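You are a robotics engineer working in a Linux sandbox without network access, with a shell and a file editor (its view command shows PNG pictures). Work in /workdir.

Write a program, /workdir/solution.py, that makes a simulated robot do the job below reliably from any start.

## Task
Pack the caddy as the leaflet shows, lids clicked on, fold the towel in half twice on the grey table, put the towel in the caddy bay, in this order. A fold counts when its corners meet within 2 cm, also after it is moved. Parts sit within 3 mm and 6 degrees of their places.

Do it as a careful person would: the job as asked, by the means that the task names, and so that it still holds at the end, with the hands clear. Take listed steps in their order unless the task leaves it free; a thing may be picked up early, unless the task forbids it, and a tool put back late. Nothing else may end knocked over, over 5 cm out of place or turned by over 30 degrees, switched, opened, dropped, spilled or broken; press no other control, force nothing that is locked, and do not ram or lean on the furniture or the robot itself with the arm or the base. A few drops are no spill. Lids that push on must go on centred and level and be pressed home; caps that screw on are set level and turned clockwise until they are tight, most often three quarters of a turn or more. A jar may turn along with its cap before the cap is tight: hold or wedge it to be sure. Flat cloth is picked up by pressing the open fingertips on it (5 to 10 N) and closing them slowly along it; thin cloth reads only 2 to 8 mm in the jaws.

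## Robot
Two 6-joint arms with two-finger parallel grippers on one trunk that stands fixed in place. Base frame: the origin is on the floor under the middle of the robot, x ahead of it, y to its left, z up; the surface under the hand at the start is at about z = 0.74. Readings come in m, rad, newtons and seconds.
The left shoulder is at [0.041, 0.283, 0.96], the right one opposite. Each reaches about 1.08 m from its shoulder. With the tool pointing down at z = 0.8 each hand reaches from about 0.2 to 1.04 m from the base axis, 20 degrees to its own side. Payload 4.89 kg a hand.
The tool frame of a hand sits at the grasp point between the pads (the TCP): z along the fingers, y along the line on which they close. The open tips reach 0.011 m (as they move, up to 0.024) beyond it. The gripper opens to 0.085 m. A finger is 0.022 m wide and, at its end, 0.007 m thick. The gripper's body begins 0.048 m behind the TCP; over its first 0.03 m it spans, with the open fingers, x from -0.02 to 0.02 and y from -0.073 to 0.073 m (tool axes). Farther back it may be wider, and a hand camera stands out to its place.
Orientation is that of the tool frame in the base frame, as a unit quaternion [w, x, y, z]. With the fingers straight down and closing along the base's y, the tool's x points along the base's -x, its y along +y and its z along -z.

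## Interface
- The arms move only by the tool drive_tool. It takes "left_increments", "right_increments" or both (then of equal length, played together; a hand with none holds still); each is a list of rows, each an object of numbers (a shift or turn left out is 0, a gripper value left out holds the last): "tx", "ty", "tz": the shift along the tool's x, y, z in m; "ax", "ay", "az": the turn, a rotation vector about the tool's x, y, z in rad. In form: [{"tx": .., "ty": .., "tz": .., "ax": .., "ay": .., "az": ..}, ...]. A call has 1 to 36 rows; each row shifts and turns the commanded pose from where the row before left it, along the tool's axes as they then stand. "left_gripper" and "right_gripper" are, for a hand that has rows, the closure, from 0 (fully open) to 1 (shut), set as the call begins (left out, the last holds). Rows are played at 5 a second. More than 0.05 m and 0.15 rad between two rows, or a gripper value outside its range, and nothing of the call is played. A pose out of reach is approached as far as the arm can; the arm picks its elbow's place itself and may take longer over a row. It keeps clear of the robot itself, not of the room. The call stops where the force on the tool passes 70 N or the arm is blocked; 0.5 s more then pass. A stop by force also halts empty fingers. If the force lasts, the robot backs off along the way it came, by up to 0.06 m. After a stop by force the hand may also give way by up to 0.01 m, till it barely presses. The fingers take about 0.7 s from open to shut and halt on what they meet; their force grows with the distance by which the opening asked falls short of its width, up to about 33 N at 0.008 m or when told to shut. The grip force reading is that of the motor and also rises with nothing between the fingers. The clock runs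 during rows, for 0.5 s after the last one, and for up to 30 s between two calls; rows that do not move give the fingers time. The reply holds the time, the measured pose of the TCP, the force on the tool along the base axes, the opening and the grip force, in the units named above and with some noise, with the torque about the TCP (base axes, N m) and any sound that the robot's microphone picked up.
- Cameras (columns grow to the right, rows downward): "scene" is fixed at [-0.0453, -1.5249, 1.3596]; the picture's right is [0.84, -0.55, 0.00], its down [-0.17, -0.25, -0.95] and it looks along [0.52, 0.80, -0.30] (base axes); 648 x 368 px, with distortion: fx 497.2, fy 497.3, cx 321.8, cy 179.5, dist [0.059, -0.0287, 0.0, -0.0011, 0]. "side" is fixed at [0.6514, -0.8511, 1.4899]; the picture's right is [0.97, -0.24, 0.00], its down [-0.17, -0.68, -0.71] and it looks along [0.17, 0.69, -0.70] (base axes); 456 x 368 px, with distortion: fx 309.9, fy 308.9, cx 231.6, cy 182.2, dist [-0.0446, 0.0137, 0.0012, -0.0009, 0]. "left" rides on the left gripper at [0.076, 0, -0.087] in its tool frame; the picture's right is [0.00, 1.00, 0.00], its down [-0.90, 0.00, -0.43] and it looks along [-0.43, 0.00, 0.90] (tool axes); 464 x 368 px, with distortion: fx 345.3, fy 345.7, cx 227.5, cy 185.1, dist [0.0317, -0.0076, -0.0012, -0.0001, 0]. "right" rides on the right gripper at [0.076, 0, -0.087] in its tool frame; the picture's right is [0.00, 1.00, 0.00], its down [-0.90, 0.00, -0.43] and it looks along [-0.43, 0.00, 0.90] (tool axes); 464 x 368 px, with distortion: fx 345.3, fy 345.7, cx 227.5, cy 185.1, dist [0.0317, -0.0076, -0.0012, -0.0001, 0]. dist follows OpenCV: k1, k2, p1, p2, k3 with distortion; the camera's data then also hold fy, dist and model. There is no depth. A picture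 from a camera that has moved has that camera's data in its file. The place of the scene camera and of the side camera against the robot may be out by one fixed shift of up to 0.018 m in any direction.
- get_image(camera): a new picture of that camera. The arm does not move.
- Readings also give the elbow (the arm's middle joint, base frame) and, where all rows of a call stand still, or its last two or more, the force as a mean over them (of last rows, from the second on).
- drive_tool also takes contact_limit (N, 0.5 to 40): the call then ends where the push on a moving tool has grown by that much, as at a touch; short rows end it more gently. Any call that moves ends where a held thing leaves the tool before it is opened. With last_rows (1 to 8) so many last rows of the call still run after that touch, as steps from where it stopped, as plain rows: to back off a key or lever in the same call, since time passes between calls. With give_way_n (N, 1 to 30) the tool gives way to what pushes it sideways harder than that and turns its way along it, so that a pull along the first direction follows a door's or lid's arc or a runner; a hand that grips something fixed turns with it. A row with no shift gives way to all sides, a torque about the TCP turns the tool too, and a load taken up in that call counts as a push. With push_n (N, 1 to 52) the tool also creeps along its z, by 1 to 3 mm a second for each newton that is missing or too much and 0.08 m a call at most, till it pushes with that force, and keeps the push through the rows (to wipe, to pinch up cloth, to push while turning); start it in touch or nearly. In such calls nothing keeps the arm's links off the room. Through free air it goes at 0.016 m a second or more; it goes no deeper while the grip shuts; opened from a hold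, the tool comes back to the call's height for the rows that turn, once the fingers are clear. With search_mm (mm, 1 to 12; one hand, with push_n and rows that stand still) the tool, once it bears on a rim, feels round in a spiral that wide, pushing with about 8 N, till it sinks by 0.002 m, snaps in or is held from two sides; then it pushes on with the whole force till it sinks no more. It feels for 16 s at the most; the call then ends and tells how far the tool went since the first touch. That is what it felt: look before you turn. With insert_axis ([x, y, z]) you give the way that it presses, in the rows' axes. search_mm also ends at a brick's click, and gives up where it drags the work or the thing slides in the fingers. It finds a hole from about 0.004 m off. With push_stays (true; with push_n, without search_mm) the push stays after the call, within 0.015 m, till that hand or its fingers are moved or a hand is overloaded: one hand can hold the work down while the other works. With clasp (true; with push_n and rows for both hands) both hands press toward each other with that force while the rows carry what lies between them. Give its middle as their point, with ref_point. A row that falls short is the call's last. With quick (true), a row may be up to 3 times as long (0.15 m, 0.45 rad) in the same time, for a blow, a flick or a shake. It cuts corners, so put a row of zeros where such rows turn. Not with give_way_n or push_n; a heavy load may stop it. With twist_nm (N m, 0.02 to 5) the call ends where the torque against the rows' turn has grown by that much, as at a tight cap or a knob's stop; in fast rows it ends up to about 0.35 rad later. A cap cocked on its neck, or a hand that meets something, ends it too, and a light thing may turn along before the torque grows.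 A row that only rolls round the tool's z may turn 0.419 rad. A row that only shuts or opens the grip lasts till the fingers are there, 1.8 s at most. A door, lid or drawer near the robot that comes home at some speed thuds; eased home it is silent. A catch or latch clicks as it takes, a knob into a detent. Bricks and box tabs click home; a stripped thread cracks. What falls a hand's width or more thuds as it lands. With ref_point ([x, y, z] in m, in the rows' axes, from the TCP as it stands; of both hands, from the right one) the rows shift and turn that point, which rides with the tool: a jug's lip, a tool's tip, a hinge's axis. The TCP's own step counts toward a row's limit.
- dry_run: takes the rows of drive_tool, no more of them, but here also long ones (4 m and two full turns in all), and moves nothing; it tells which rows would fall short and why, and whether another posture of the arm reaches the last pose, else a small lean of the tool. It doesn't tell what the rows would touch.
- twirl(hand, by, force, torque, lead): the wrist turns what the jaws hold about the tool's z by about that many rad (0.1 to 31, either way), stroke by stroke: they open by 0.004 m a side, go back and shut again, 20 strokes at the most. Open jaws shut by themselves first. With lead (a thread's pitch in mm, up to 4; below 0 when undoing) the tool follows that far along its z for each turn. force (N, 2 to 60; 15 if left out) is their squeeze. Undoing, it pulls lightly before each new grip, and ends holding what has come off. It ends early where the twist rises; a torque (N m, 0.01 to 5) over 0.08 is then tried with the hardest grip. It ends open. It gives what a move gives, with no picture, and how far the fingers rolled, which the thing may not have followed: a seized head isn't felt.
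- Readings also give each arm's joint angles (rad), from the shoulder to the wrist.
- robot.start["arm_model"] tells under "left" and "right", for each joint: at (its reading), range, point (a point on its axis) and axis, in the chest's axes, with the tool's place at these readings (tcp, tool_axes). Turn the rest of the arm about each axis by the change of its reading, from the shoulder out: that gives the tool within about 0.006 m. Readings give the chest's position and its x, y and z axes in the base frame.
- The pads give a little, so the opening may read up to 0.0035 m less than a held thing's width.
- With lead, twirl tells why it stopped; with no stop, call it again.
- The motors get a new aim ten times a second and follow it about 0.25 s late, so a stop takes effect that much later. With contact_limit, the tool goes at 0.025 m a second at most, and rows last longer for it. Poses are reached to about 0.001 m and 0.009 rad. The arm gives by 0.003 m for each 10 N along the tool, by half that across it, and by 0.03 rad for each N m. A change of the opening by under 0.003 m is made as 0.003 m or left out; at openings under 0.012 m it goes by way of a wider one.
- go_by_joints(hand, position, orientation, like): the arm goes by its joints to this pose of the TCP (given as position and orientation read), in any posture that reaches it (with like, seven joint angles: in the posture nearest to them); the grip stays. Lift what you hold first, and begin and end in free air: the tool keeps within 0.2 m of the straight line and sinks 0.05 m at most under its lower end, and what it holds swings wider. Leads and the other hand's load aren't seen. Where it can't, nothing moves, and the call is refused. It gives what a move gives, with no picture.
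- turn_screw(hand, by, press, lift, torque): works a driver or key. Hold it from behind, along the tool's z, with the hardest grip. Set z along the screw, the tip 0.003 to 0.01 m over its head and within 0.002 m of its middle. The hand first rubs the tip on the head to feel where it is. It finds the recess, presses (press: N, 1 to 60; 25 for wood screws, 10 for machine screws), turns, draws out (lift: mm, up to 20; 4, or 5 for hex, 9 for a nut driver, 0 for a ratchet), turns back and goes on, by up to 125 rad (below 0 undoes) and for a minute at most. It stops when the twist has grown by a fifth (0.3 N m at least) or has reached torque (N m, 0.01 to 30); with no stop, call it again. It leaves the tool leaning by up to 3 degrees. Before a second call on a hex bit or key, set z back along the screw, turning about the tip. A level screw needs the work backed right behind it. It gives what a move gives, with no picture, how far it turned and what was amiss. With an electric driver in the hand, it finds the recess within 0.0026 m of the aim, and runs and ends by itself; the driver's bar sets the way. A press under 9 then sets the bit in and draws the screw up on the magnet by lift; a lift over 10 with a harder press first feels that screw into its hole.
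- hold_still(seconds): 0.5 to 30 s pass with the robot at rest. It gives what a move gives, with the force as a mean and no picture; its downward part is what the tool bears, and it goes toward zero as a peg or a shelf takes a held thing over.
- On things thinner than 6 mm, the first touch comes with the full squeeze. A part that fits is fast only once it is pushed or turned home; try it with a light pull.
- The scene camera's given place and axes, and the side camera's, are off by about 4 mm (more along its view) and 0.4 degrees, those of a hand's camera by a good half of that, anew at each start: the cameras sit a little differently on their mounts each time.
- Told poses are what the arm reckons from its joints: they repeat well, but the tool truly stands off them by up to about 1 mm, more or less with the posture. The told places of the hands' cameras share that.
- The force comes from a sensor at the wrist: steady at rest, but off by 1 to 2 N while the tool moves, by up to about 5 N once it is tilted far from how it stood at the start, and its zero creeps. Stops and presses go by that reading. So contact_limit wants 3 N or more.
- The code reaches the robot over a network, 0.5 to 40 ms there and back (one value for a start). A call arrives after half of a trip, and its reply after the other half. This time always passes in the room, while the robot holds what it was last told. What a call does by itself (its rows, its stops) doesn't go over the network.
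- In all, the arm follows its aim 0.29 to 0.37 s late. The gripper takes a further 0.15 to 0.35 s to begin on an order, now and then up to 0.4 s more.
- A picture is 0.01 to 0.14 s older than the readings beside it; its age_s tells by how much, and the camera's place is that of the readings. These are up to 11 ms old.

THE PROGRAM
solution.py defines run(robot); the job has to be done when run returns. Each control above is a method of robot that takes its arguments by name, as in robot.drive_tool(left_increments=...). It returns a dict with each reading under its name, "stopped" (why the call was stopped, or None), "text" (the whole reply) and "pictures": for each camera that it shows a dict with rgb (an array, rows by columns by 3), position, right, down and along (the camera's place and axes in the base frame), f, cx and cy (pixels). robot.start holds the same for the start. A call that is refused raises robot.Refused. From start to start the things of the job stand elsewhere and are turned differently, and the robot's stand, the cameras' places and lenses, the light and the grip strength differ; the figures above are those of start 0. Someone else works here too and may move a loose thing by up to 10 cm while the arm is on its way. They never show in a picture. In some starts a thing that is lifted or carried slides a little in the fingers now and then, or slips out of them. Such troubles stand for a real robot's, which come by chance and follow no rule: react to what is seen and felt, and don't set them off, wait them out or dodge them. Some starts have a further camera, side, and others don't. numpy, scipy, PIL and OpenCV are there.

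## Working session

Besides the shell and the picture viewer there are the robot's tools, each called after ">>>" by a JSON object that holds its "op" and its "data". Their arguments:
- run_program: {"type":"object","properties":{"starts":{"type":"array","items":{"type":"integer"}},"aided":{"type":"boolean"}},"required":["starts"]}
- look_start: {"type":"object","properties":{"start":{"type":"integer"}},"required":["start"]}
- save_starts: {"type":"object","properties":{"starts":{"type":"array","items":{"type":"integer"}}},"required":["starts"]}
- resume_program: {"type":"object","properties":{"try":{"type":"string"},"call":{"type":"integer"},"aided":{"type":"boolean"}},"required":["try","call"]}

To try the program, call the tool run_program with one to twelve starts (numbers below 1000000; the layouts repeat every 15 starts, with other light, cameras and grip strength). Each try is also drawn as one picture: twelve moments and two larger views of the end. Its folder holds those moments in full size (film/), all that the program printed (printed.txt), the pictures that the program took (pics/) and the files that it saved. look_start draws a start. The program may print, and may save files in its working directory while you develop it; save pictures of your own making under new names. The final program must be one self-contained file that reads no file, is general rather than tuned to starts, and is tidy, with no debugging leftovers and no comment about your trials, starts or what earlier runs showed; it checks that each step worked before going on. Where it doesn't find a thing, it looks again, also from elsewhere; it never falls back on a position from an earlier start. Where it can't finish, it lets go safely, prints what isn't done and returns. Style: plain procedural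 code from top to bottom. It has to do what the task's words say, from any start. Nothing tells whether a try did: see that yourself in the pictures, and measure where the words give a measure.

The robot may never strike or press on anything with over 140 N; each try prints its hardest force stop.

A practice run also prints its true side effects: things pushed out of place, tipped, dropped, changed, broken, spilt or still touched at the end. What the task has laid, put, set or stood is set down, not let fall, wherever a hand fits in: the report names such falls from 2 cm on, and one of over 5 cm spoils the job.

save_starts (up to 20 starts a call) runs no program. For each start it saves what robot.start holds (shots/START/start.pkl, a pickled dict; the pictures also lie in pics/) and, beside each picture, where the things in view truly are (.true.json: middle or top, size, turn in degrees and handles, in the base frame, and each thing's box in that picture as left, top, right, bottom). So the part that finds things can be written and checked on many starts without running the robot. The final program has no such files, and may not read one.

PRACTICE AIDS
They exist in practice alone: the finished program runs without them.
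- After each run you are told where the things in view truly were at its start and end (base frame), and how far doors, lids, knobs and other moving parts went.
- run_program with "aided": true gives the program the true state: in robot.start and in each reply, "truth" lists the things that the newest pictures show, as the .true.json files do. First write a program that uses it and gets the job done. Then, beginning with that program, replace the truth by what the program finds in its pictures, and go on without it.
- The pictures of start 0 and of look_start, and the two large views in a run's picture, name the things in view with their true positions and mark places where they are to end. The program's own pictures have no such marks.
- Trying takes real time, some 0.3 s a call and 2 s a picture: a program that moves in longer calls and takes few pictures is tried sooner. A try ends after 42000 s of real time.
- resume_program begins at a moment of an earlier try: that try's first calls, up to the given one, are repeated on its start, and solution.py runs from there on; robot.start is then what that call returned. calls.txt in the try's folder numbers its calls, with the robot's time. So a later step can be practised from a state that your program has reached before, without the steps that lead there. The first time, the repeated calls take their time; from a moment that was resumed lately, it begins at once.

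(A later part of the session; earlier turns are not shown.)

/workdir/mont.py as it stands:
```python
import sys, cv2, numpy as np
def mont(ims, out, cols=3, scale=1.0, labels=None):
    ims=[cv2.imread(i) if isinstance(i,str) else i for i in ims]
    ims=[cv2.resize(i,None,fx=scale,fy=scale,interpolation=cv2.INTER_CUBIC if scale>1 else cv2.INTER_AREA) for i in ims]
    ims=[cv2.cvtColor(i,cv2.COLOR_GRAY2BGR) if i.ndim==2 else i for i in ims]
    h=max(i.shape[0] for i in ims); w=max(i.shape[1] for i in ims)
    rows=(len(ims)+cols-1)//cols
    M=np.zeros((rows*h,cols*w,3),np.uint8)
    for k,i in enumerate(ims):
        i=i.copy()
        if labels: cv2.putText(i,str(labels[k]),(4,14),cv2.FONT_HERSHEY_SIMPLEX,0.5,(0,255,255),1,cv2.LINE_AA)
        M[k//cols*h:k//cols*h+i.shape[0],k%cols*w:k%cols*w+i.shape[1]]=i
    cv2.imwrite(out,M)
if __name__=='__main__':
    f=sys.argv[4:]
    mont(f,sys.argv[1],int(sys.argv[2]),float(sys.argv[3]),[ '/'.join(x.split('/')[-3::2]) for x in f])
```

```bash
cd /workdir; cat src/d_pack.py src/z_run.py src/dev.py
```

```text
# ---------------------------------------------------------------- keeping clear

def obstacles(without=None):
    """What stands on the table, as rounded upright blocks: x, y, heading, half sides, rounding, top."""
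    caddy = state["caddy"]
    row_top = CADDY_FLOOR + (BOTTLE_HEIGHT + 0.022 if state["stowed"] else DIVIDER_HEIGHT)
    blocks = [(*caddy, 0.097, 0.1375, 0.0, BAY_TOP + 0.005),
              (*placed(caddy, (ROW_X, 0.0)), caddy[2], 0.0355, 0.1375, 0.0, row_top),
              (*placed(caddy, POCKET), caddy[2], 0.039, 0.03, 0.0, TABLE + 0.014),
              (*state["rack"], 0.02, 0.047, 0.0, TABLE + 0.022)]
    sizes = {"bottle": (0.0, 0.0, 0.028, TABLE + BOTTLE_HEIGHT), "lid": (0.0, 0.0, 0.024, TABLE + SPOUT_TOP),
             "watch": (0.014, 0.006, 0.018, TABLE + WATCH_HEIGHT)}
    blocks += [(*place, *sizes[thing[0]]) for thing, place in state["loose"].items() if thing != without]
    blocks += [(*point, 0.0, 0.0, 0.0, 0.008, TABLE + 0.04) for point in state["towel"]]
    return np.array(blocks)


def distance_to(blocks, points):
    """How far each point is from the nearest block."""
    offsets = points[:, None, :2] - blocks[:, :2]
    sides = np.stack([(offsets * heading(blocks[:, 2] + turn).T).sum(-1) for turn in (0.0, np.pi / 2)], -1)
    beside = length(np.maximum(np.abs(sides) - blocks[:, 3:5], 0.0)) - blocks[:, 5]
    above = points[:, None, 2] - blocks[:, 6]
    return np.where((beside > 0) & (above > 0), np.hypot(beside, above), np.maximum(beside, above)).min(1)


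def clearance(blocks, pose, opening):
    """The least room between the hand, taken as a cluster of balls, and the things or the table."""
    tip = tip_reach(opening)
    balls = [(0.0, 0.0, -0.09, 0.042), (0.0, 0.0, -0.14, 0.045), (0.0, 0.0, -0.19, 0.05), (0.0, 0.0, -0.242, 0.07),
             (0.082, 0.0, -0.095, 0.028), (0.045, 0.0, -0.115, 0.02)]
    for side in (-1, 1):
        balls += [(0.0, side * 0.05, -0.063, 0.023), (0.0, side * (opening / 4 + 0.031), -0.036, 0.017),
                  (0.0, side * (opening / 2 + 0.01), tip - 0.032, 0.013)]
    upper = len(balls)
    balls += [(x, side * (opening / 2 + 0.0035), tip - z, 0.005) for side in (-1, 1) for x in (-0.007, 0.007)
              for z in (0.004, 0.016)]
    balls = np.array(balls)
    points = pose[:3] + balls[:, :3] @ tool_axes(pose).T
    return min((distance_to(blocks, points) - balls[:, 3]).min(), (points[:, 2] - balls[:, 3] - TABLE)[:upper].min())


def travel(hand, goal, height=0.96, **options):
    """Go to a pose by way of a height at which the hand and its load clear everything."""
    here = pose_of(hand)
    ways = [within_reach(hand, at_height(pose, height)) for pose in (here, goal) if pose[2] < height - 0.005]
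    move(hand, *ways, goal, **options)


def overview_pose(hand):
    return pose_at((0.62, 0.30, 1.2), -35 * DEGREE, 5 * DEGREE) if hand == "left" else pose_at((0.7, -0.4, 1.2))


# ---------------------------------------------------------------- taking stock

def lookouts():
    """Poses from which the right hand's camera sees the table, part by part."""
    return [pose_at((x, y, z), yaw * DEGREE, tilt * DEGREE) for x, y, z, yaw, tilt in (
        (0.70, -0.45, 1.2, 0, 0), (0.74, -0.16, 1.18, 0, 10), (0.72, -0.66, 1.18, 0, 5), (0.84, -0.3, 1.1, 20, 10),
        (0.66, -0.08, 1.15, 35, 10), (0.6, -0.35, 1.25, 0, -10))]


def search_for(name, finder, first=()):
    """Look from one pose after another until the finder makes out its thing."""
    for pose in [*first, *lookouts()]:
        travel("right", within_reach("right", pose), rest=1)
        found = finder(look("right"))
        if found is not None:
            return found
    raise Trouble(f"can't find the {name}")


def above_caddy(yaw=0.0):
    middle = placed(state["caddy"], (0.04, -0.01))
    return pose_at((*(middle - 0.04 * heading(yaw)), 1.1), yaw)


def calibrate():
    """See the caddy from three sides and from close by, and learn from it how the right camera sits."""
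    views = []
    for pose in (above_caddy(np.pi / 2), above_caddy(), above_caddy(-np.pi / 2),
                 pose_at((*placed(state["caddy"], (0.1, 0.0)), 0.97), -np.pi / 2),
                 pose_at((*placed(state["caddy"], (0.1, 0.0)), 0.97), state["caddy"][2])):
        move("right", pose, rest=2)
        views.append(look("right"))
    place, _, share = fit(views, caddy_shape(), "blue", state["caddy"], (12, 6, 3, 2), "xyhm")
    if share < 0.6:
        state["mount"]["right"] = np.zeros(6)
        state["caddy"] = search_for("caddy", find_caddy)
        raise Trouble("the views of the caddy don't agree")
    state["caddy"] = place


def caddy_unmoved(view):
    place, _, share = fit([view], caddy_shape(), "blue", state["caddy"], (4, 2.5))
    return share > 0.4 and length(placed(place, (ROW_X, 0.0)) - placed(state["caddy"], (ROW_X, 0.0))) < 0.0015


def measure_caddy():
    state["caddy"] = search_for("caddy", find_caddy, [above_caddy()])


def hover_at(make_pose, height):
    """Bring the right hand to a pose over the caddy, and see that the caddy still stands as measured."""
    for _ in range(3):
        travel("right", make_pose(), height, rest=1)
        view = look("right")
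        if caddy_unmoved(view):
            return view
        move("right", within_reach("right", at_height(pose_of("right"), max(height, pose_of("right")[2]))))
        before = state["caddy"]
        measure_caddy()
        if length(placed(before, (ROW_X, 0.0)) - placed(state["caddy"], (ROW_X, 0.0))) < 0.0015:
            travel("right", make_pose(), height, rest=1)
            return look("right")
    raise Trouble("the caddy doesn't stay where it was seen")


def note_things(views):
    """Bring the places of the loose things up to date with what the views show."""
    for thing in [(kind, colour) for kind in ("bottle", "lid") for colour in COLOURS]:
        if thing not in state["stowed"]:
            place = find_round(views, *thing)
            if place is not None:
                state["loose"][thing] = place
    for view in views:
        towel = find_towel(view, 0.015) if view["hand"] == "left" else None
        if towel is not None:
            state["towel"] = towel


def locate(things):
    """Look over the table until the things are seen; gives those that were."""
    for thing in things:
        state["loose"].pop(thing, None)
    views = [look("left")]
    for pose in lookouts()[1:]:
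        travel("right", within_reach("right", pose), rest=1)
        views = [look("right"), *views[-2:]]
        note_things(views)
        if all(thing in state["loose"] for thing in things):
            break
    return [thing for thing in things if thing in state["loose"]]


# ---------------------------------------------------------------- dividers

def pick_divider():
    """Take a divider out of the rack by its faces; gives the tilt of the hand."""
    tilt, opening = 15 * DEGREE, 0.02
    rack = state["rack"]
    side_view = pose_at((*placed(rack, (-0.02, 0.0)), 0.94), rack[2] - np.pi / 2)
    travel("right", within_reach("right", side_view), rest=2, opening=FULL_OPENING)
    dividers = find_dividers(look("right"), rack)
    if not dividers:
        state["rack"] = search_for("rack", find_rack)
        raise Trouble("no divider seen in the rack")
    place = dividers[0]
    grasp = tips_at((*place[:2], CADDY_FLOOR + DIVIDER_HEIGHT - DIVIDER_GRIP), place[2], tilt, 0.003)
    move("right", within_reach("right", at_height(grasp, 0.94)), raised(grasp, 0.04), opening=opening, rest=1)
    view = look("right")
    again, _, share = fit([view], divider_shape(CADDY_FLOOR), None, place, (4, 2.5), "y")
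    if share < 0.35 or length(again[:2] - place[:2]) > 0.002:
        raise Trouble("the divider isn't where it was seen")
    if feel("right", grasp, 6.0):
        move("right", raised(grasp, 0.05))
        raise Trouble("the fingers met something over the rack")
    settle("right", grasp)
    if not 0.0005 < set_jaws("right", 0.0) < 0.006:
        set_jaws("right", opening)
        move("right", raised(grasp, 0.05))
        raise Trouble("missed the divider")
    move("right", raised(grasp, 0.03), step=0.015)
    move("right", within_reach("right", raised(grasp, 0.11)))
    return tilt


def insert_divider(y):
    tilt = pick_divider()

    def seated(above=0.0, aside=(0.0, 0.0)):
        point = placed(state["caddy"], np.add((ROW_X, y), aside))
        return tips_at((*point, CADDY_FLOOR + DIVIDER_HEIGHT - DIVIDER_GRIP + above), state["caddy"][2], tilt, 0.003)

    entry = ROW_TOP - CADDY_FLOOR
    view = hover_at(lambda: seated(entry + 0.015), seated(0.1)[2])
    print("slot", find_slot(view, y))
    settle("right", seated(entry + 0.015))
    for aside in ((0, 0), (0, 0.0008), (0, -0.0008), (0.0012, 0), (-0.0012, 0), (0, 0.0016), (0, -0.0016)):
        move("right", seated(entry + 0.004, aside), rest=1)
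        settle("right", seated(entry + 0.004, aside))
        if not feel("right", seated(entry - 0.014, aside), 4.0, 0.002):
            break
        print("blocked at", pose_of("right")[2] - seated()[2], aside, reading("right", "force"), reading("right", "moment"))
    else:
        raise Trouble("the divider doesn't enter its slot")
    feel("right", seated(-0.006, aside), 10.0, 0.005)
    left = pose_of("right")[2] - seated()[2]
    print("divider left", left, reading("right", "force"))
    if left > 0.002:
        wait(["right"], 10, push_n=25, insert_axis=list(-tool_axes(pose_of("right"))[2]))
        print("divider left", pose_of("right")[2] - seated()[2], reading("right", "force"))
    set_jaws("right", 0.016)
    move("right", at_height(pose_of("right"), 0.9))


# ---------------------------------------------------------------- picking up and setting down

def grasp_for(thing, place, yaw, tilt):
    """The pose that grasps a thing, the opening to come with and the width to be found."""
    if thing[0] == "bottle":
        opening, width = 0.06, NECK
        ahead, z = 0.009 * np.sin(tilt), 0.127 + 0.009 * np.sin(tilt) ** 2
    elif thing[0] == "lid":
        opening, width = 0.066, LID_WIDTH
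        ahead, z = 0.012 * np.sin(tilt), 0.003 + 0.011 * np.sin(tilt)
    elif abs(wrapped(yaw - place[2], np.pi)) < np.pi / 4:
        opening, width = 0.066, WATCH_WIDTH
        place = placed(place, (0.007, 0.0))
        ahead, z = 0.0, 0.003 + 0.011 * abs(np.sin(tilt))
    else:
        opening, width = 0.078, WATCH_LENGTH
        ahead, z = 0.0, 0.0145
    return tips_at((*(place[:2] + ahead * heading(yaw)), TABLE + z), yaw, tilt, width), opening, width


def plan_grasp(thing):
    """The best hand, yaw and tilt for a thing, and whether it can go into the caddy in that grip."""
    place, blocks, plans = state["loose"][thing], obstacles(thing), []
    for hand in HANDS:
        outward = bearing(place[:2] - PAN_AXIS[hand][:2]) - INWARD[hand]
        if thing[0] == "watch":
            ways = [(wrapped(place[2] + k * np.pi / 2), tilt) for k in range(4)
                    for tilt in ((0,) if k % 2 else (0, 10, 20, 30, 40, -10, -20, -30, -40))]
        else:
            ways = [(outward + turn * DEGREE, tilt) for turn in range(-90, 91, 15) for tilt in range(0, 66, 8)]
        for yaw, tilt in ways:
            pose, opening, width = grasp_for(thing, place, yaw, tilt * DEGREE)
            spare = min(spare_reach(hand, pose), spare_reach(hand, backed(pose, 0.045)))
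            if spare < 0.005 or abs(yaw) > 150 * DEGREE:
                continue
            room = min(clearance(blocks, backed(pose, back), opening) for back in (0.0, 0.025, 0.05))
            direct = hand == "right" and {"bottle": tilt <= 40, "lid": tilt == 0,
                                          "watch": width == WATCH_LENGTH}[thing[0]]
            cost = (abs(tilt) + 10 * abs(yaw - outward) + 100 * (not direct) + 2000 * max(0.0, 0.016 - spare)
                    + 3000 * max(0.0, 0.015 - room) + 40000 * max(0.0, 0.004 - room))
            plans.append((cost, hand, yaw, tilt * DEGREE, direct))
    if not plans:
        raise Trouble(f"the {' '.join(thing[::-1])} is out of reach")
    return min(plans)


def sight(view, thing):
    """A thing's place from close by, or None if it isn't about where it was."""
    if thing[0] == "watch":
        return find_watch(view)
    shape = bottle_shape(TABLE) if thing[0] == "bottle" else lid_shape(TABLE)
    place, _, share = fit([view], shape, thing[1], state["loose"][thing], (24, 10, 4, 2.5), "xy")
    return place if share > 0.5 else find_round([view], *thing)


def pick(thing):
    """Grasp a thing and lift it a little; gives the hand, the grasp's yaw and tilt, and if it suits the caddy."""
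    for _ in range(4):
        _, hand, yaw, tilt, direct = plan_grasp(thing)
        if hand == "left":
            travel("right", overview_pose("right"))
        grasp, opening, width = grasp_for(thing, state["loose"][thing], yaw, tilt)
        travel(hand, backed(grasp, 0.045), opening=0.08, rest=1)
        place = sight(look(hand), thing)
        if place is None:
            raise Trouble(f"the {' '.join(thing[::-1])} isn't where it was seen")
        change, state["loose"][thing] = place - state["loose"][thing], place
        if length(change[:2]) < 0.012 and abs(wrapped(change[2])) < 0.15:
            break
    else:
        raise Trouble(f"the {' '.join(thing[::-1])} doesn't stay in place")
    yaw += wrapped(change[2])
    grasp, opening, width = grasp_for(thing, place, yaw, tilt)
    move(hand, backed(grasp, 0.035), opening=opening)
    if feel(hand, grasp, 5.0, 0.005):
        move(hand, backed(grasp, 0.045))
        raise Trouble(f"the fingers met something at the {' '.join(thing[::-1])}")
    settle(hand, grasp)
    found = set_jaws(hand, width - 0.008)
    print("grip", thing, found, reading(hand, "gripper_force"), reading(hand, "force"))
    if not -0.0055 < found - width < 0.006:
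        set_jaws(hand, opening)
        move(hand, backed(grasp, 0.045))
        raise Trouble(f"missed the {' '.join(thing[::-1])}")
    state["held"] = {"hand": hand, "thing": thing, "width": width, "opening": opening}
    move(hand, within_reach(hand, raised(grasp, 0.025), 0.005), step=0.0125)
    return hand, yaw - place[2], tilt, direct


def check_hold():
    held = state["held"]
    if abs(reading(held["hand"], "opening") - held["width"]) > 0.006:
        raise Trouble(f"the {' '.join(held['thing'][::-1])} slipped out of the fingers")


def carry_height(thing):
    return 1.06 if thing[0] == "bottle" else 0.96


def release(opening=None):
    held, state["held"] = state["held"], None
    set_jaws(held["hand"], opening or held["opening"])
    state["loose"].pop(held["thing"], None)


def bring_nearer(thing, hand, turn, tilt):
    """Set what a hand holds on a free spot where the right hand can take it from straight above."""
    spots = plan_grid(placed(state["caddy"], (0.03, 0.37)), 0.09, 0.2, 0.01).reshape(-1, 2)
    room = distance_to(obstacles(thing), np.c_[spots, np.full(len(spots), TABLE)])
    for k in np.argsort(-np.minimum(room, 0.1) + 0.02 * length(spots - state["caddy"][:2])):
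        yaw = bearing(spots[k] - PAN_AXIS[hand][:2]) - INWARD[hand]
        place = np.array([*spots[k], wrapped(yaw - turn) if thing[0] == "watch" else 0.0])
        pose, opening, _ = grasp_for(thing, place, yaw, tilt)
        if (spare_reach("right", raised(grasp_for(thing, place, 0.0, 0.0)[0], 0.045)) > 0.025
                and spare_reach(hand, raised(pose, 0.1)) > 0.01 and clearance(obstacles(thing), pose, opening) > 0.005):
            break
    else:
        raise Trouble("no free spot on the table")
    travel(hand, raised(pose, 0.03), carry_height(thing))
    check_hold()
    if not feel(hand, raised(pose, -0.006), 4.0):
        raise Trouble("didn't feel the table")
    release()
    state["loose"][thing] = place
    move(hand, backed(pose_of(hand), 0.05))
    if hand == "left":
        travel(hand, overview_pose(hand), opening=FULL_OPENING)


def fetch(thing):
    """End with the thing in the right hand in a grip that suits the caddy; gives its yaw to the thing and tilt."""
    for _ in range(3):
        hand, turn, tilt, direct = pick(thing)
        if direct:
            return turn, tilt
        bring_nearer(thing, hand, turn, tilt)
    raise Trouble(f"no good grip on the {' '.join(thing[::-1])}")


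# ---------------------------------------------------------------- bottles, lids and stopwatch

def compartment(colour):
    y = (1.5 - state["order"].index(colour)) * PITCH
    return np.array([*placed(state["caddy"], (ROW_X, y)), state["caddy"][2]])


def stow_bottle(colour):
    thing = ("bottle", colour)
    _, tilt = fetch(thing)

    def standing(above=0.0):
        place = compartment(colour)
        return raised(grasp_for(thing, place, place[2], tilt)[0], CADDY_FLOOR - TABLE + above)

    hover_at(lambda: standing(0.095), carry_height(thing))
    check_hold()
    feel("right", standing(-0.006), 4.0, 0.005)
    left = pose_of("right")[2] - standing()[2]
    print("bottle left", left, reading("right", "force"), pose_of("right")[:2] - standing()[:2])
    if left > 0.02:
        raise Trouble("the bottle doesn't go into its compartment")
    release(0.054)
    state["stowed"].add(thing)
    move("right", backed(pose_of("right"), 0.045), rest=1)
    place, _, share = fit([look("right")], bottle_shape(CADDY_FLOOR)[-4:], colour, compartment(colour), (10, 4, 2.5), "xy")
    print("bottle off", place - compartment(colour), share)


def click_lid(colour):
    thing = ("lid", colour)
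    fetch(thing)
    state.setdefault("mouth", {})
    mouth = compartment(colour)

    def on_bottle(above=0.0):
        place = compartment(colour)
        return raised(grasp_for(thing, place, place[2], 0.0)[0], CADDY_FLOOR - TABLE + BOTTLE_HEIGHT + above)

    hover_at(lambda: on_bottle(0.06), 0.98)
    check_hold()
    move("right", on_bottle(0.008), rest=1)
    settle("right", on_bottle(0.008))
    state["heard"].clear()
    feel("right", on_bottle(-0.025), 6.0, 0.002)
    print("lid touch", pose_of("right")[2] - on_bottle()[2], reading("right", "force"), state["heard"])
    for push in (20, 35, 50):
        wait(["right"], 5, push_n=push)
        print("lid push", push, pose_of("right")[2] - on_bottle()[2], reading("right", "force"), state["heard"])
        if state["heard"]:
            break
    wait(["right"], 5, push_n=2)
    print("lid eased", pose_of("right")[2] - on_bottle()[2], reading("right", "force"), state["heard"])
    release(0.058)
    state["stowed"].add(thing)
    move("right", at_height(pose_of("right"), 0.96), rest=1)
    look("right")


def stow_watch():
    thing = ("watch", "black")
    state["loose"][thing] = search_for("stopwatch", find_watch)
    turn, _ = fetch(thing)

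    def lying(above=0.0):
        place = np.array([*placed(state["caddy"], POCKET), state["caddy"][2]])
        return raised(grasp_for(thing, place, place[2] + wrapped(turn), 0.0)[0], CADDY_FLOOR - TABLE + above)

    hover_at(lambda: lying(0.06), carry_height(thing))
    check_hold()
    move("right", lying(0.02), rest=1)
    settle("right", lying(0.02))
    feel("right", lying(-0.006), 4.0, 0.003)
    print("watch left", pose_of("right")[2] - lying()[2], reading("right", "force"))
    release()
    state["stowed"].add(thing)
    move("right", raised(pose_of("right"), 0.06), rest=1)
    print("watch off", find_watch(look("right"), CADDY_FLOOR), placed(state["caddy"], POCKET), state["caddy"][2])


def attempt(step, *arguments, tries=3):
    for _ in range(tries):
        try:
            return step(*arguments)
        except Trouble as trouble:
            print("Trying again:", trouble)
            if state["held"]:
                release()
            travel("left", overview_pose("left"))
    raise Trouble(f"{step.__name__} failed")


def stow_next(kind, step):
    wanted = [(kind, colour) for colour in COLOURS if (kind, colour) not in state["stowed"]]
    seen = locate(wanted)
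    if not seen:
        raise Trouble(f"can't find a {kind}")
    step(min(seen, key=lambda thing: plan_grasp(thing)[0])[1])


def pack():
    move_hands({hand: [at_height(pose_of(hand), 1.1), overview_pose(hand)] for hand in HANDS},
               openings={hand: FULL_OPENING for hand in HANDS})
    state["caddy"] = search_for("caddy", find_caddy)
    attempt(calibrate)
    behind = pose_at((*placed(state["caddy"], (0.12, 0.02)), 1.05), 0.0, 15 * DEGREE)
    state["rack"] = search_for("rack", find_rack, [behind])
    reading_pose = pose_at((*placed(state["rack"], (-0.08, -0.06)), 1.03), 0.0, 30 * DEGREE)
    state["order"] = search_for("plan on the leaflet", read_leaflet, [reading_pose, shifted(reading_pose, (0.04, -0.06, 0))])
    for y in (-PITCH, 0.0, PITCH):
        attempt(insert_divider, y)
    for _ in COLOURS:
        attempt(stow_next, "bottle", stow_bottle)
    for _ in COLOURS:
        attempt(stow_next, "lid", click_lid)
    attempt(stow_watch)


def run(robot):
    state.clear()
    state.update(robot=robot, reply=robot.start, heard=[], white={}, mount={hand: np.zeros(6) for hand in HANDS},
                 loose={}, stowed=set(), towel=[], held=None)
    try:
        pack()
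        travel("right", above_caddy(), rest=1)
        look("right")
    except Trouble as trouble:
        print("Not done:", trouble)


# ======== development only
import pickle as _pk, time as _time, sys as _sys, builtins as _bi
np.set_printoptions(precision=4, suppress=True, linewidth=200)
_LOG=open('log.txt','w'); _N=[0,0]
def print(*a):
    t=state.get('reply',{}).get('t',0)
    s=' '.join(('%.4f'%x if isinstance(x,(float,np.floating)) else str(x)) for x in a).replace('np.float64','').replace('np.float32','')
    _LOG.write('[%6.1f c%d] %s\n'%(t,_N[1],s)); _LOG.flush()
def _stack(): 
    f=_sys._getframe(2); o=[]
    while f and f.f_code.co_name!='run':
        if f.f_code.co_name not in('w','attempt','move_hands','follow','drive','<lambda>','stow_next','pack'): o.append(f.f_code.co_name)
        f=f.f_back
    return '<'.join(o[:4])
class _R:
    def __init__(s,r): s.r=r; s.start=r.start; s.Refused=r.Refused
    def drive_tool(s,**k):
        _N[1]+=1; r=s.r.drive_tool(**k)
        ex=[l for l in r['text'].split('\n') if not l.startswith(('left','right','chest','t:'))]
        ex=[l[:140] for l in ex if 'changed by as much as was asked' not in l]
        if ex: state['reply']=r; print('   !',_stack(),ex)
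        return r
    def get_image(s,camera):
        _N[1]+=1; r=s.r.get_image(camera=camera); _N[0]+=1
        tag=_stack().split('<'); tag=tag[1] if tag[0]=='look' and len(tag)>1 else tag[0]
        st={k:v for k,v in state.items() if k not in('robot','reply')}
        _pk.dump((r['pictures'][camera],r.get('truth'),{k:v for k,v in state['reply'].items() if k not in('pictures','truth')},st),open('%03d_%s_%s.pkl'%(_N[1],camera,tag),'wb'))
        state['truth']=r.get('truth')
        return r
    def __getattr__(s,n): return getattr(s.r,n)
def _trace(n,show=True):
    f=globals()[n]
    def w(*a,**k):
        r=f(*a,**k)
        print(n,*[x for x in a if isinstance(x,(str,tuple,float))],'->',r if show else '')
        return r
    w.__name__=n; globals()[n]=w
for _n in ('find_caddy','find_rack','find_dividers','read_leaflet','find_watch','pick','sight','caddy_unmoved'): _trace(_n)
_cal=calibrate
def calibrate():
    _cal(); print('calibrated',state['caddy'],state['mount']['right']*1000)
_run=run
def run(robot):
    t=_time.time()
    try: _run(_R(robot))
    except Exception:
        import traceback; print(traceback.format_exc()); raise
    finally: print('wall',_time.time()-t)
```

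>>> {"op": "run_program", "data": {"starts": [0,1,2,3], "aided": true}}

```text
start 0: the program ran to its end; ended at 166 s after 117 calls; force stops 0; side effects: none; picture: runs/005_start0/film.png
truly, at the start (base frame, m): training caddy middle [0.761, -0.401, 0.77], turned -96.0 degrees; caddy divider middle [0.965, -0.324, 0.782], turned -90.0 degrees; caddy divider middle [0.965, -0.36, 0.782], turned -90.0 degrees; caddy divider middle [0.965, -0.396, 0.782], turned -90.0 degrees; black stopwatch middle [0.979, -0.491, 0.75], turned 51.0 degrees; sports bottle middle [0.974, -0.049, 0.81], turned -85.0 degrees; sports bottle middle [0.888, 0.075, 0.81], turned -27.0 degrees; sports bottle middle [0.688, -0.097, 0.81], turned 63.0 degrees; sports bottle middle [0.865, -0.153, 0.81], turned 165.0 degrees; bottle lid middle [0.695, 0.067, 0.757], turned -177.0 degrees; bottle lid middle [0.953, -0.162, 0.757], turned 137.0 degrees; bottle lid middle [0.793, 0.036, 0.757], turned -35.0 degrees; bottle lid middle [0.786, -0.068, 0.757], turned 29.0 degrees; towel middle [0.829, 0.267, 0.755], its own corners [[0.889, 0.351, 0.743], [0.908, 0.199, 0.743], [0.805, 0.199, 0.796], [0.671, 0.371, 0.743]], 42% lying open; grey table top [0.945, -0.125, 0.74], turned -90.0 degrees; caddy bay top [0.73, -0.37, 0.744], turned -96.0 degrees
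truly, at the end (base frame, m): training caddy middle [0.762, -0.401, 0.77], turned -96.0 degrees; caddy divider middle [0.871, -0.28, 0.801], turned -96.0 degrees; caddy divider middle [0.859, -0.384, 0.782], turned -96.0 degrees; caddy divider middle [0.852, -0.452, 0.782], turned -96.0 degrees; black stopwatch middle [0.979, -0.491, 0.75], turned 51.0 degrees; sports bottle middle [0.974, -0.049, 0.81], turned -85.0 degrees; sports bottle middle [0.888, 0.075, 0.81], turned -27.0 degrees; sports bottle middle [0.688, -0.097, 0.81], turned 63.0 degrees; sports bottle middle [0.865, -0.153, 0.81], turned 165.0 degrees; bottle lid middle [0.695, 0.067, 0.757], turned -177.0 degrees; bottle lid middle [0.953, -0.162, 0.757], turned 137.0 degrees; bottle lid middle [0.793, 0.036, 0.757], turned -35.0 degrees; bottle lid middle [0.786, -0.068, 0.757], turned 29.0 degrees; towel middle [0.829, 0.267, 0.755], its own corners [[0.889, 0.351, 0.743], [0.908, 0.199, 0.743], [0.805, 0.199, 0.796], [0.671, 0.371, 0.743]], 42% lying open; grey table top [0.945, -0.125, 0.74], turned -90.0 degrees; caddy bay top [0.731, -0.37, 0.744], turned -96.0 degrees

start 1: the program ran to its end; ended at 158 s after 108 calls; force stops 0; side effects: none; picture: runs/005_start1/film.png
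truly, at the start (base frame, m): training caddy middle [0.761, -0.446, 0.77], turned -94.0 degrees; caddy divider middle [0.965, -0.374, 0.782], turned -90.0 degrees; caddy divider middle [0.965, -0.41, 0.782], turned -90.0 degrees; caddy divider middle [0.965, -0.446, 0.782], turned -90.0 degrees; black stopwatch middle [0.991, -0.564, 0.75], turned 61.0 degrees; sports bottle middle [1.068, 0.045, 0.81], turned -91.0 degrees; sports bottle middle [1.016, -0.297, 0.81], turned 11.0 degrees; sports bottle middle [0.755, 0.022, 0.81], turned 39.0 degrees; sports bottle middle [0.969, -0.03, 0.81], turned -19.0 degrees; bottle lid middle [0.688, -0.177, 0.757], turned 40.0 degrees; bottle lid middle [0.868, -0.135, 0.757], turned -15.0 degrees; bottle lid middle [0.775, -0.079, 0.757], turned 149.0 degrees; bottle lid middle [0.83, -0.22, 0.757], turned -128.0 degrees; towel middle [0.798, 0.245, 0.756], its own corners [[0.873, 0.335, 0.746], [0.881, 0.179, 0.743], [0.746, 0.131, 0.762], [0.642, 0.351, 0.743]], 42% lying open; grey table top [0.945, -0.175, 0.74], turned -90.0 degrees; caddy bay top [0.73, -0.416, 0.744], turned -94.0 degrees
truly, at the end (base frame, m): training caddy middle [0.762, -0.445, 0.77], turned -94.0 degrees; caddy divider middle [0.863, -0.357, 0.782], turned -94.0 degrees; caddy divider middle [0.859, -0.425, 0.782], turned -94.0 degrees; caddy divider middle [0.854, -0.492, 0.782], turned -94.0 degrees; black stopwatch middle [0.991, -0.564, 0.75], turned 61.0 degrees; sports bottle middle [1.068, 0.045, 0.81], turned -91.0 degrees; sports bottle middle [1.016, -0.297, 0.81], turned 11.0 degrees; sports bottle middle [0.755, 0.022, 0.81], turned 39.0 degrees; sports bottle middle [0.969, -0.03, 0.81], turned -19.0 degrees; bottle lid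 middle [0.688, -0.177, 0.757], turned 40.0 degrees; bottle lid middle [0.868, -0.135, 0.757], turned -15.0 degrees; bottle lid middle [0.775, -0.079, 0.757], turned 149.0 degrees; bottle lid middle [0.83, -0.22, 0.757], turned -128.0 degrees; towel middle [0.798, 0.245, 0.756], its own corners [[0.873, 0.335, 0.746], [0.881, 0.179, 0.743], [0.746, 0.131, 0.762], [0.642, 0.351, 0.743]], 42% lying open; grey table top [0.945, -0.175, 0.74], turned -90.0 degrees; caddy bay top [0.73, -0.416, 0.744], turned -94.0 degrees

start 2: the program ran to its end; ended at 134 s after 90 calls; force stops 0; side effects: none; picture: runs/005_start2/film.png
truly, at the start (base frame, m): training caddy middle [0.769, -0.433, 0.77], turned -94.0 degrees; caddy divider middle [0.965, -0.324, 0.782], turned -90.0 degrees; caddy divider middle [0.965, -0.36, 0.782], turned -90.0 degrees; caddy divider middle [0.965, -0.396, 0.782], turned -90.0 degrees; black stopwatch middle [0.969, -0.593, 0.75], turned -96.0 degrees; sports bottle middle [0.823, 0.06, 0.81], turned 23.0 degrees; sports bottle middle [0.989, -0.078, 0.81], turned 22.0 degrees; sports bottle middle [0.656, -0.039, 0.81], turned -32.0 degrees; sports bottle middle [1.054, 0.056, 0.81], turned 107.0 degrees; bottle lid middle [0.668, 0.046, 0.757], turned 158.0 degrees; bottle lid middle [0.77, -0.057, 0.757], turned -74.0 degrees; bottle lid middle [0.918, -0.17, 0.757], turned -143.0 degrees; bottle lid middle [0.69, -0.134, 0.757], turned -141.0 degrees; towel middle [0.854, 0.268, 0.756], its own corners [[0.921, 0.364, 0.743], [0.934, 0.206, 0.743], [0.834, 0.229, 0.787], [0.688, 0.36, 0.743]], 41% lying open; grey table top [0.945, -0.125, 0.74], turned -90.0 degrees; caddy bay top [0.737, -0.403, 0.744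], turned -94.0 degrees
truly, at the end (base frame, m): training caddy middle [0.769, -0.432, 0.77], turned -94.0 degrees; caddy divider middle [0.866, -0.411, 0.782], turned -94.0 degrees; caddy divider middle [0.861, -0.479, 0.782], turned -94.0 degrees; caddy divider middle [1.021, -0.433, 0.742], turned 70.0 degrees; black stopwatch middle [0.969, -0.593, 0.75], turned -96.0 degrees; sports bottle middle [0.823, 0.06, 0.81], turned 23.0 degrees; sports bottle middle [0.989, -0.078, 0.81], turned 22.0 degrees; sports bottle middle [0.656, -0.039, 0.81], turned -32.0 degrees; sports bottle middle [1.054, 0.056, 0.81], turned 107.0 degrees; bottle lid middle [0.668, 0.046, 0.757], turned 158.0 degrees; bottle lid middle [0.77, -0.057, 0.757], turned -74.0 degrees; bottle lid middle [0.918, -0.17, 0.757], turned -143.0 degrees; bottle lid middle [0.69, -0.134, 0.757], turned -141.0 degrees; towel middle [0.854, 0.268, 0.756], its own corners [[0.921, 0.364, 0.743], [0.934, 0.206, 0.743], [0.834, 0.229, 0.787], [0.688, 0.36, 0.743]], 41% lying open; grey table top [0.945, -0.125, 0.74], turned -90.0 degrees; caddy bay top [0.737, -0.403, 0.744], turned -94.0 degrees

start 3: the program ran to its end; ended at 168 s after 112 calls; force stops 0; side effects: none; picture: runs/005_start3/film.png
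truly, at the start (base frame, m): training caddy middle [0.77, -0.474, 0.77], turned -87.0 degrees; caddy divider middle [0.965, -0.374, 0.782], turned -90.0 degrees; caddy divider middle [0.965, -0.41, 0.782], turned -90.0 degrees; caddy divider middle [0.965, -0.446, 0.782], turned -90.0 degrees; black stopwatch middle [0.973, -0.537, 0.75], turned 8.0 degrees; sports bottle middle [0.858, -0.23, 0.81], turned 112.0 degrees; sports bottle middle [1.034, 0.133, 0.81], turned 106.0 degrees; sports bottle middle [0.951, -0.067, 0.81], turned -102.0 degrees; sports bottle middle [0.956, -0.201, 0.81], turned -54.0 degrees; bottle lid middle [0.831, -0.035, 0.757], turned -54.0 degrees; bottle lid middle [0.725, -0.146, 0.757], turned -106.0 degrees; bottle lid middle [0.737, -0.227, 0.757], turned -169.0 degrees; bottle lid middle [0.691, -0.051, 0.757], turned -165.0 degrees; towel middle [0.816, 0.233, 0.756], its own corners [[0.888, 0.33, 0.744], [0.895, 0.172, 0.743], [0.808, 0.181, 0.785], [0.65, 0.316, 0.743]], 40% lying open; grey table top [0.945, -0.175, 0.74], turned -90.0 degrees; caddy bay top [0.735, -0.448, 0.744], turned -87.0 degrees
truly, at the end (base frame, m): training caddy middle [0.771, -0.474, 0.77], turned -88.0 degrees; caddy divider middle [0.863, -0.375, 0.782], turned -87.0 degrees; caddy divider middle [0.865, -0.443, 0.782], turned -87.0 degrees; caddy divider middle [0.868, -0.51, 0.782], turned -87.0 degrees; black stopwatch middle [0.973, -0.537, 0.75], turned 8.0 degrees; sports bottle middle [0.858, -0.23, 0.81], turned 112.0 degrees; sports bottle middle [1.034, 0.133, 0.81], turned 106.0 degrees; sports bottle middle [0.951, -0.067, 0.81], turned -102.0 degrees; sports bottle middle [0.956, -0.201, 0.81], turned -54.0 degrees;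 bottle lid middle [0.831, -0.035, 0.757], turned -54.0 degrees; bottle lid middle [0.725, -0.146, 0.757], turned -106.0 degrees; bottle lid middle [0.737, -0.227, 0.757], turned -169.0 degrees; bottle lid middle [0.691, -0.051, 0.757], turned -165.0 degrees; towel middle [0.816, 0.233, 0.756], its own corners [[0.888, 0.33, 0.744], [0.895, 0.172, 0.743], [0.808, 0.181, 0.785], [0.65, 0.316, 0.743]], 40% lying open; grey table top [0.945, -0.175, 0.74], turned -90.0 degrees; caddy bay top [0.736, -0.448, 0.744], turned -88.0 degrees
```

```bash
cd /workdir; cat runs/005_start0/log.txt; echo; cat runs/005_start2/log.txt
```

```text
[   3.4 c3] find_caddy -> [ 0.7316 -0.3715 -0.1111]
[  19.5 c13] calibrated [ 0.7307 -0.3697 -0.1088] [ 0.8222 -1.8225 -2.627   2.959  -0.7142  2.2288]
[  21.3 c15] find_rack -> [ 0.964 -0.359  0.   ]
[  22.7 c17] read_leaflet -> ['red', 'yellow', 'green', 'orange']
[  26.7 c19] find_dividers -> [array([ 0.9655, -0.3964, -0.0121]), array([ 0.9655, -0.3604, -0.0122]), array([ 0.9638, -0.3244, -0.0247])]
[  42.2 c30] caddy_unmoved -> True
[  42.2 c30] slot [((9.999999999999246e-05), (11.874718)), ((9.999999999999246e-05), (58.101032))]
[  48.9 c33] divider left 0.0004 [1.3 1.3 1.3]
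[  55.4 c37] find_dividers -> [array([ 0.9654, -0.3602, -0.0092]), array([ 0.9654, -0.3245, -0.0107])]
[  71.1 c48] caddy_unmoved -> True
[  71.1 c48] slot [((0.00019999999999999272), (15.722218)), ((-0.0002000000000000066), (57.466015))]
[  83.4 c56] divider left -0.0002 [0.6 0.3 0.8]
[  89.8 c60] find_dividers -> [array([ 0.9642, -0.3243, -0.0224])]
[ 105.3 c71] caddy_unmoved -> True
[ 105.3 c71] slot [((9.999999999999246e-05), (14.965263)), ((9.999999999999246e-05), (60.548515))]
[ 111.4 c76] blocked at 0.0545 (0, 0) [0.2 0.7 0.2] [-0.09  0.07 -0.03]
[ 117.4 c81] blocked at 0.0542 (0, 0.0008) [-0.4  0.6  1.2] [-0.09  0.06 -0.01]
[ 123.4 c86] blocked at 0.0538 (0, -0.0008) [ 0.3  0.9 -0.8] [-0.14  0.02 -0.04]
[ 129.3 c91] blocked at 0.0557 (0.0012, 0) [-0.1  0.2  1.8] [-0.03 -0.01  0.  ]
[ 135.3 c96] blocked at 0.0538 (-0.0012, 0) [-0.4  1.2  0.5] [-0.14  0.08 -0.04]
[ 141.3 c101] blocked at 0.0558 (0, 0.0016) [0.4 1.4 1.2] [-0.22  0.03 -0.05]
[ 147.3 c106] blocked at 0.0541 (0, -0.0016) [-0.2  0.3  0.6] [-0.03  0.09  0.01]
[ 147.3 c106] Trying again: the divider doesn't enter its slot
[ 152.1 c109] find_dividers -> []
[ 155.9 c111] find_rack -> [ 0.964 -0.36   0.   ]
[ 155.9 c111] Trying again: no divider seen in the rack
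[ 160.6 c114] find_dividers -> []
[ 164.5 c116] find_rack -> [ 0.962 -0.36   0.   ]
[ 164.5 c116] Trying again: no divider seen in the rack
[ 165.5 c117] Not done: insert_divider failed
[ 165.5 c117] wall 460.7649

[   3.5 c3] find_caddy -> [ 0.7356 -0.4018 -0.0707]
[  19.6 c13] calibrated [ 0.7377 -0.4027 -0.0681] [ 0.1931  3.3835 -0.4131 -2.2713  1.9523  2.7269]
[  21.3 c15] find_rack -> [ 0.964 -0.367  0.   ]
[  22.7 c17] read_leaflet -> ['red', 'yellow', 'green', 'orange']
[  26.6 c19] find_dividers -> [array([ 0.9656, -0.3962, -0.0074]), array([ 0.9654, -0.3603, -0.0047]), array([ 0.9652, -0.3244, -0.0059])]
[  40.4 c28]    ! move<pick_divider<insert_divider ['stopped in row 2 (right hand): the held thing left the tool; the commanded pose is now the measured one']
[  40.4 c28] Trying again: a move was stopped: stopped in row 2 (right hand): the held thing left the tool; the commanded pose is now the measured one
[  45.1 c31] find_dividers -> [array([ 0.9656, -0.3604, -0.0052]), array([ 0.9655, -0.3245, -0.0053])]
[  60.6 c42] caddy_unmoved -> True
[  60.6 c42] slot [((0.0008999999999999911), (12.722984)), ((0.001199999999999991), (62.94927))]
[  73.6 c51] divider left 0.0008 [-0.1 -0.6  0.9]
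[  80.0 c55] find_dividers -> [array([ 0.9656, -0.3243, -0.0016])]
[  93.4 c64] caddy_unmoved -> True
[  93.4 c64] slot [((0.0004999999999999918), (14.140404)), ((0.0009999999999999913), (59.63021))]
[ 106.4 c73] divider left -0.0003 [ 0.7 -0.6  1.9]
[ 112.8 c77] find_dividers -> []
[ 116.5 c79] find_rack -> [ 0.963 -0.36   0.   ]
[ 116.5 c79] Trying again: no divider seen in the rack
[ 121.1 c82] find_dividers -> []
[ 124.8 c84] find_rack -> [ 0.963 -0.36   0.   ]
[ 124.8 c84] Trying again: no divider seen in the rack
[ 129.4 c87] find_dividers -> []
[ 133.2 c89] find_rack -> [ 0.963 -0.36   0.   ]
[ 133.2 c89] Trying again: no divider seen in the rack
[ 134.1 c90] Not done: insert_divider failed
[ 134.1 c90] wall 358.5390
```

View /workdir/runs/005_start0/film.png

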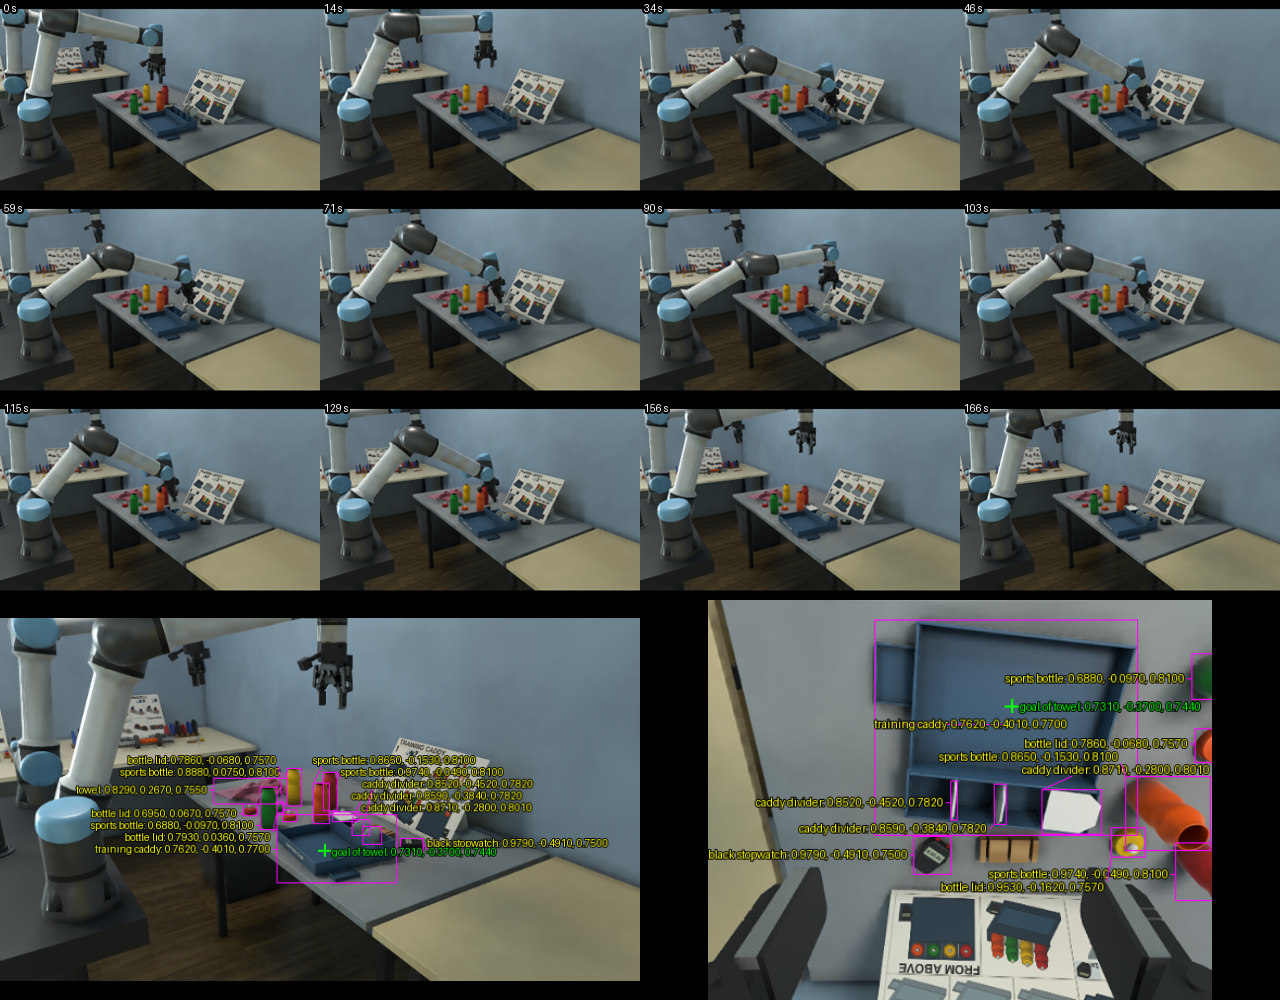

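```bash
cd /workdir; cat runs/005_start1/log.txt; echo; cat runs/005_start3/log.txt; ls runs/005_start0; cat runs/005_start2/calls.txt | sed -n 18,32p | cut -c1-250; cat pk.py
```

```text
[   3.4 c3] find_caddy -> [ 0.7271 -0.4143 -0.0715]
[  19.5 c13] calibrated [ 0.7295 -0.4151 -0.0726] [-0.1175  2.1303 -2.4485  1.5587  1.7198 -1.1699]
[  21.3 c15] find_rack -> [ 0.963 -0.409  0.   ]
[  22.6 c17] read_leaflet -> ['red', 'yellow', 'green', 'orange']
[  26.6 c19] find_dividers -> [array([ 0.9648, -0.4453, -0.0095]), array([ 0.9647, -0.4093, -0.0063]), array([ 0.9648, -0.3731, -0.0013])]
[  38.5 c27] caddy_unmoved -> True
[  38.5 c27] slot [((0.00019999999999999272), (19.160168)), ((0.0004999999999999918), (48.624966))]
[  50.4 c35] divider left 0.0002 [ 0.7 -0.3  0.8]
[  56.8 c39] find_dividers -> [array([ 0.9646, -0.409 , -0.0102]), array([ 0.9646, -0.3731, -0.0064])]
[  72.1 c50] caddy_unmoved -> True
[  72.1 c50] slot [((0.000299999999999993), (22.287697)), ((0.00019999999999999272), (32.316917))]
[  85.2 c59] divider left 0.0000 [ 1.2 -0.6  1.4]
[  91.4 c63] find_dividers -> [array([ 0.9647, -0.373 , -0.0015])]
[ 106.6 c74] caddy_unmoved -> True
[ 106.6 c74] slot [((0.00019999999999999272), (12.890522)), ((-0.0002000000000000066), (43.88089))]
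[ 117.1 c82] blocked at 0.0440 (0, 0) [1.3 0.  0.4] [-0.08  0.12  0.  ]
[ 126.9 c88] divider left 0.0003 [0.8 0.2 2.4]
[ 137.7 c95] sight ('bottle', 'green') -> None
[ 137.7 c95] Trying again: the green bottle isn't where it was seen
[ 147.0 c101] sight ('bottle', 'green') -> None
[ 147.0 c101] Trying again: the green bottle isn't where it was seen
[ 156.6 c107] sight ('bottle', 'green') -> None
[ 156.6 c107] Trying again: the green bottle isn't where it was seen
[ 157.8 c108] Not done: stow_next failed
[ 157.8 c108] wall 447.9855

[   3.8 c3] find_caddy -> [ 0.7361 -0.4508  0.0483]
[  20.4 c13] calibrated [ 0.7351 -0.449   0.0514] [ 0.5855  1.1059 -2.5979 -1.0293 -1.7424  1.7795]
[  22.1 c15] find_rack -> [ 0.963 -0.412  0.   ]
[  23.6 c17] read_leaflet -> ['red', 'yellow', 'green', 'orange']
[  27.6 c19] find_dividers -> [array([ 0.9652, -0.4474, -0.0167]), array([ 0.9651, -0.4114, -0.0089]), array([ 0.9651, -0.3755, -0.    ])]
[  40.6 c27] caddy_unmoved -> True
[  40.6 c27] slot [((0.000599999999999992), (13.51963)), ((0.0004999999999999918), (70.17896))]
[  54.0 c36] divider left -0.0005 [0.3 0.1 1.2]
[  60.5 c40] find_dividers -> [array([ 0.9649, -0.4113, -0.0084]), array([ 0.964 , -0.3755, -0.0117])]
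[  76.2 c51] caddy_unmoved -> True
[  76.2 c51] slot [((0.0006999999999999923), (12.194122)), ((0.0008999999999999911), (65.062325))]
[  89.4 c60] divider left 0.0005 [0.4 1.4 1.7]
[  96.1 c64] find_dividers -> [array([ 0.9649, -0.3755, -0.0029])]
[ 108.6 c72] caddy_unmoved -> False
[ 111.8 c75] find_caddy -> [ 0.734  -0.4494  0.0493]
[ 114.2 c77] slot [((0.0012999999999999904), (6.77713)), ((0.0016999999999999897), (49.409454))]
[ 124.2 c85] blocked at 0.0486 (0, 0) [ 0.6  0.4 -0.3] [-0.05  0.03  0.  ]
[ 133.8 c91] divider left 0.0050 [ 0.4 -0.1  1.6]
[ 136.5 c92] divider left 0.0042 [ 1.5  0.2 25.2]
[ 148.4 c99] sight ('bottle', 'red') -> None
[ 148.4 c99] Trying again: the red bottle isn't where it was seen
[ 157.3 c105] sight ('bottle', 'red') -> None
[ 157.3 c105] Trying again: the red bottle isn't where it was seen
[ 166.2 c111] sight ('bottle', 'red') -> None
[ 166.2 c111] Trying again: the red bottle isn't where it was seen
[ 167.5 c112] Not done: stow_next failed
[ 167.5 c112] wall 482.3848
003_right_search_for.pkl
005_right_calibrate.pkl
007_right_calibrate.pkl
009_right_calibrate.pkl
011_right_calibrate.pkl
013_right_calibrate.pkl
015_right_search_for.pkl
017_right_search_for.pkl
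019_right_pick_divider.pkl
021_right_pick_divider.pkl
030_right_hover_at.pkl
037_right_pick_divider.pkl
039_right_pick_divider.pkl
048_right_hover_at.pkl
060_right_pick_divider.pkl
062_right_pick_divider.pkl
071_right_hover_at.pkl
109_right_pick_divider.pkl
111_right_search_for.pkl
114_right_pick_divider.pkl
116_right_search_for.pkl
calls.txt
film
film.png
log.txt
pics
printed.txt
solution.py
18 26.6 s drive_tool
19 26.7 s get_image
20 30.6 s drive_tool
21 30.7 s get_image
22 33.4 s drive_tool
23 34.4 s drive_tool
24 35.5 s drive_tool
25 36.5 s drive_tool
26 38.0 s drive_tool
27 39.2 s drive_tool
28 40.4 s drive_tool
29 41.3 s drive_tool
30 45.1 s drive_tool
31 45.2 s get_image
32 49.2 s drive_tool
import sys,pickle,cv2
from mont import mont
f=sys.argv[4:]
mont([pickle.load(open(x,'rb'))[0]['rgb'][:,:,::-1] for x in f],sys.argv[1],int(sys.argv[2]),float(sys.argv[3]),[x.split('/')[-1] for x in f])
```

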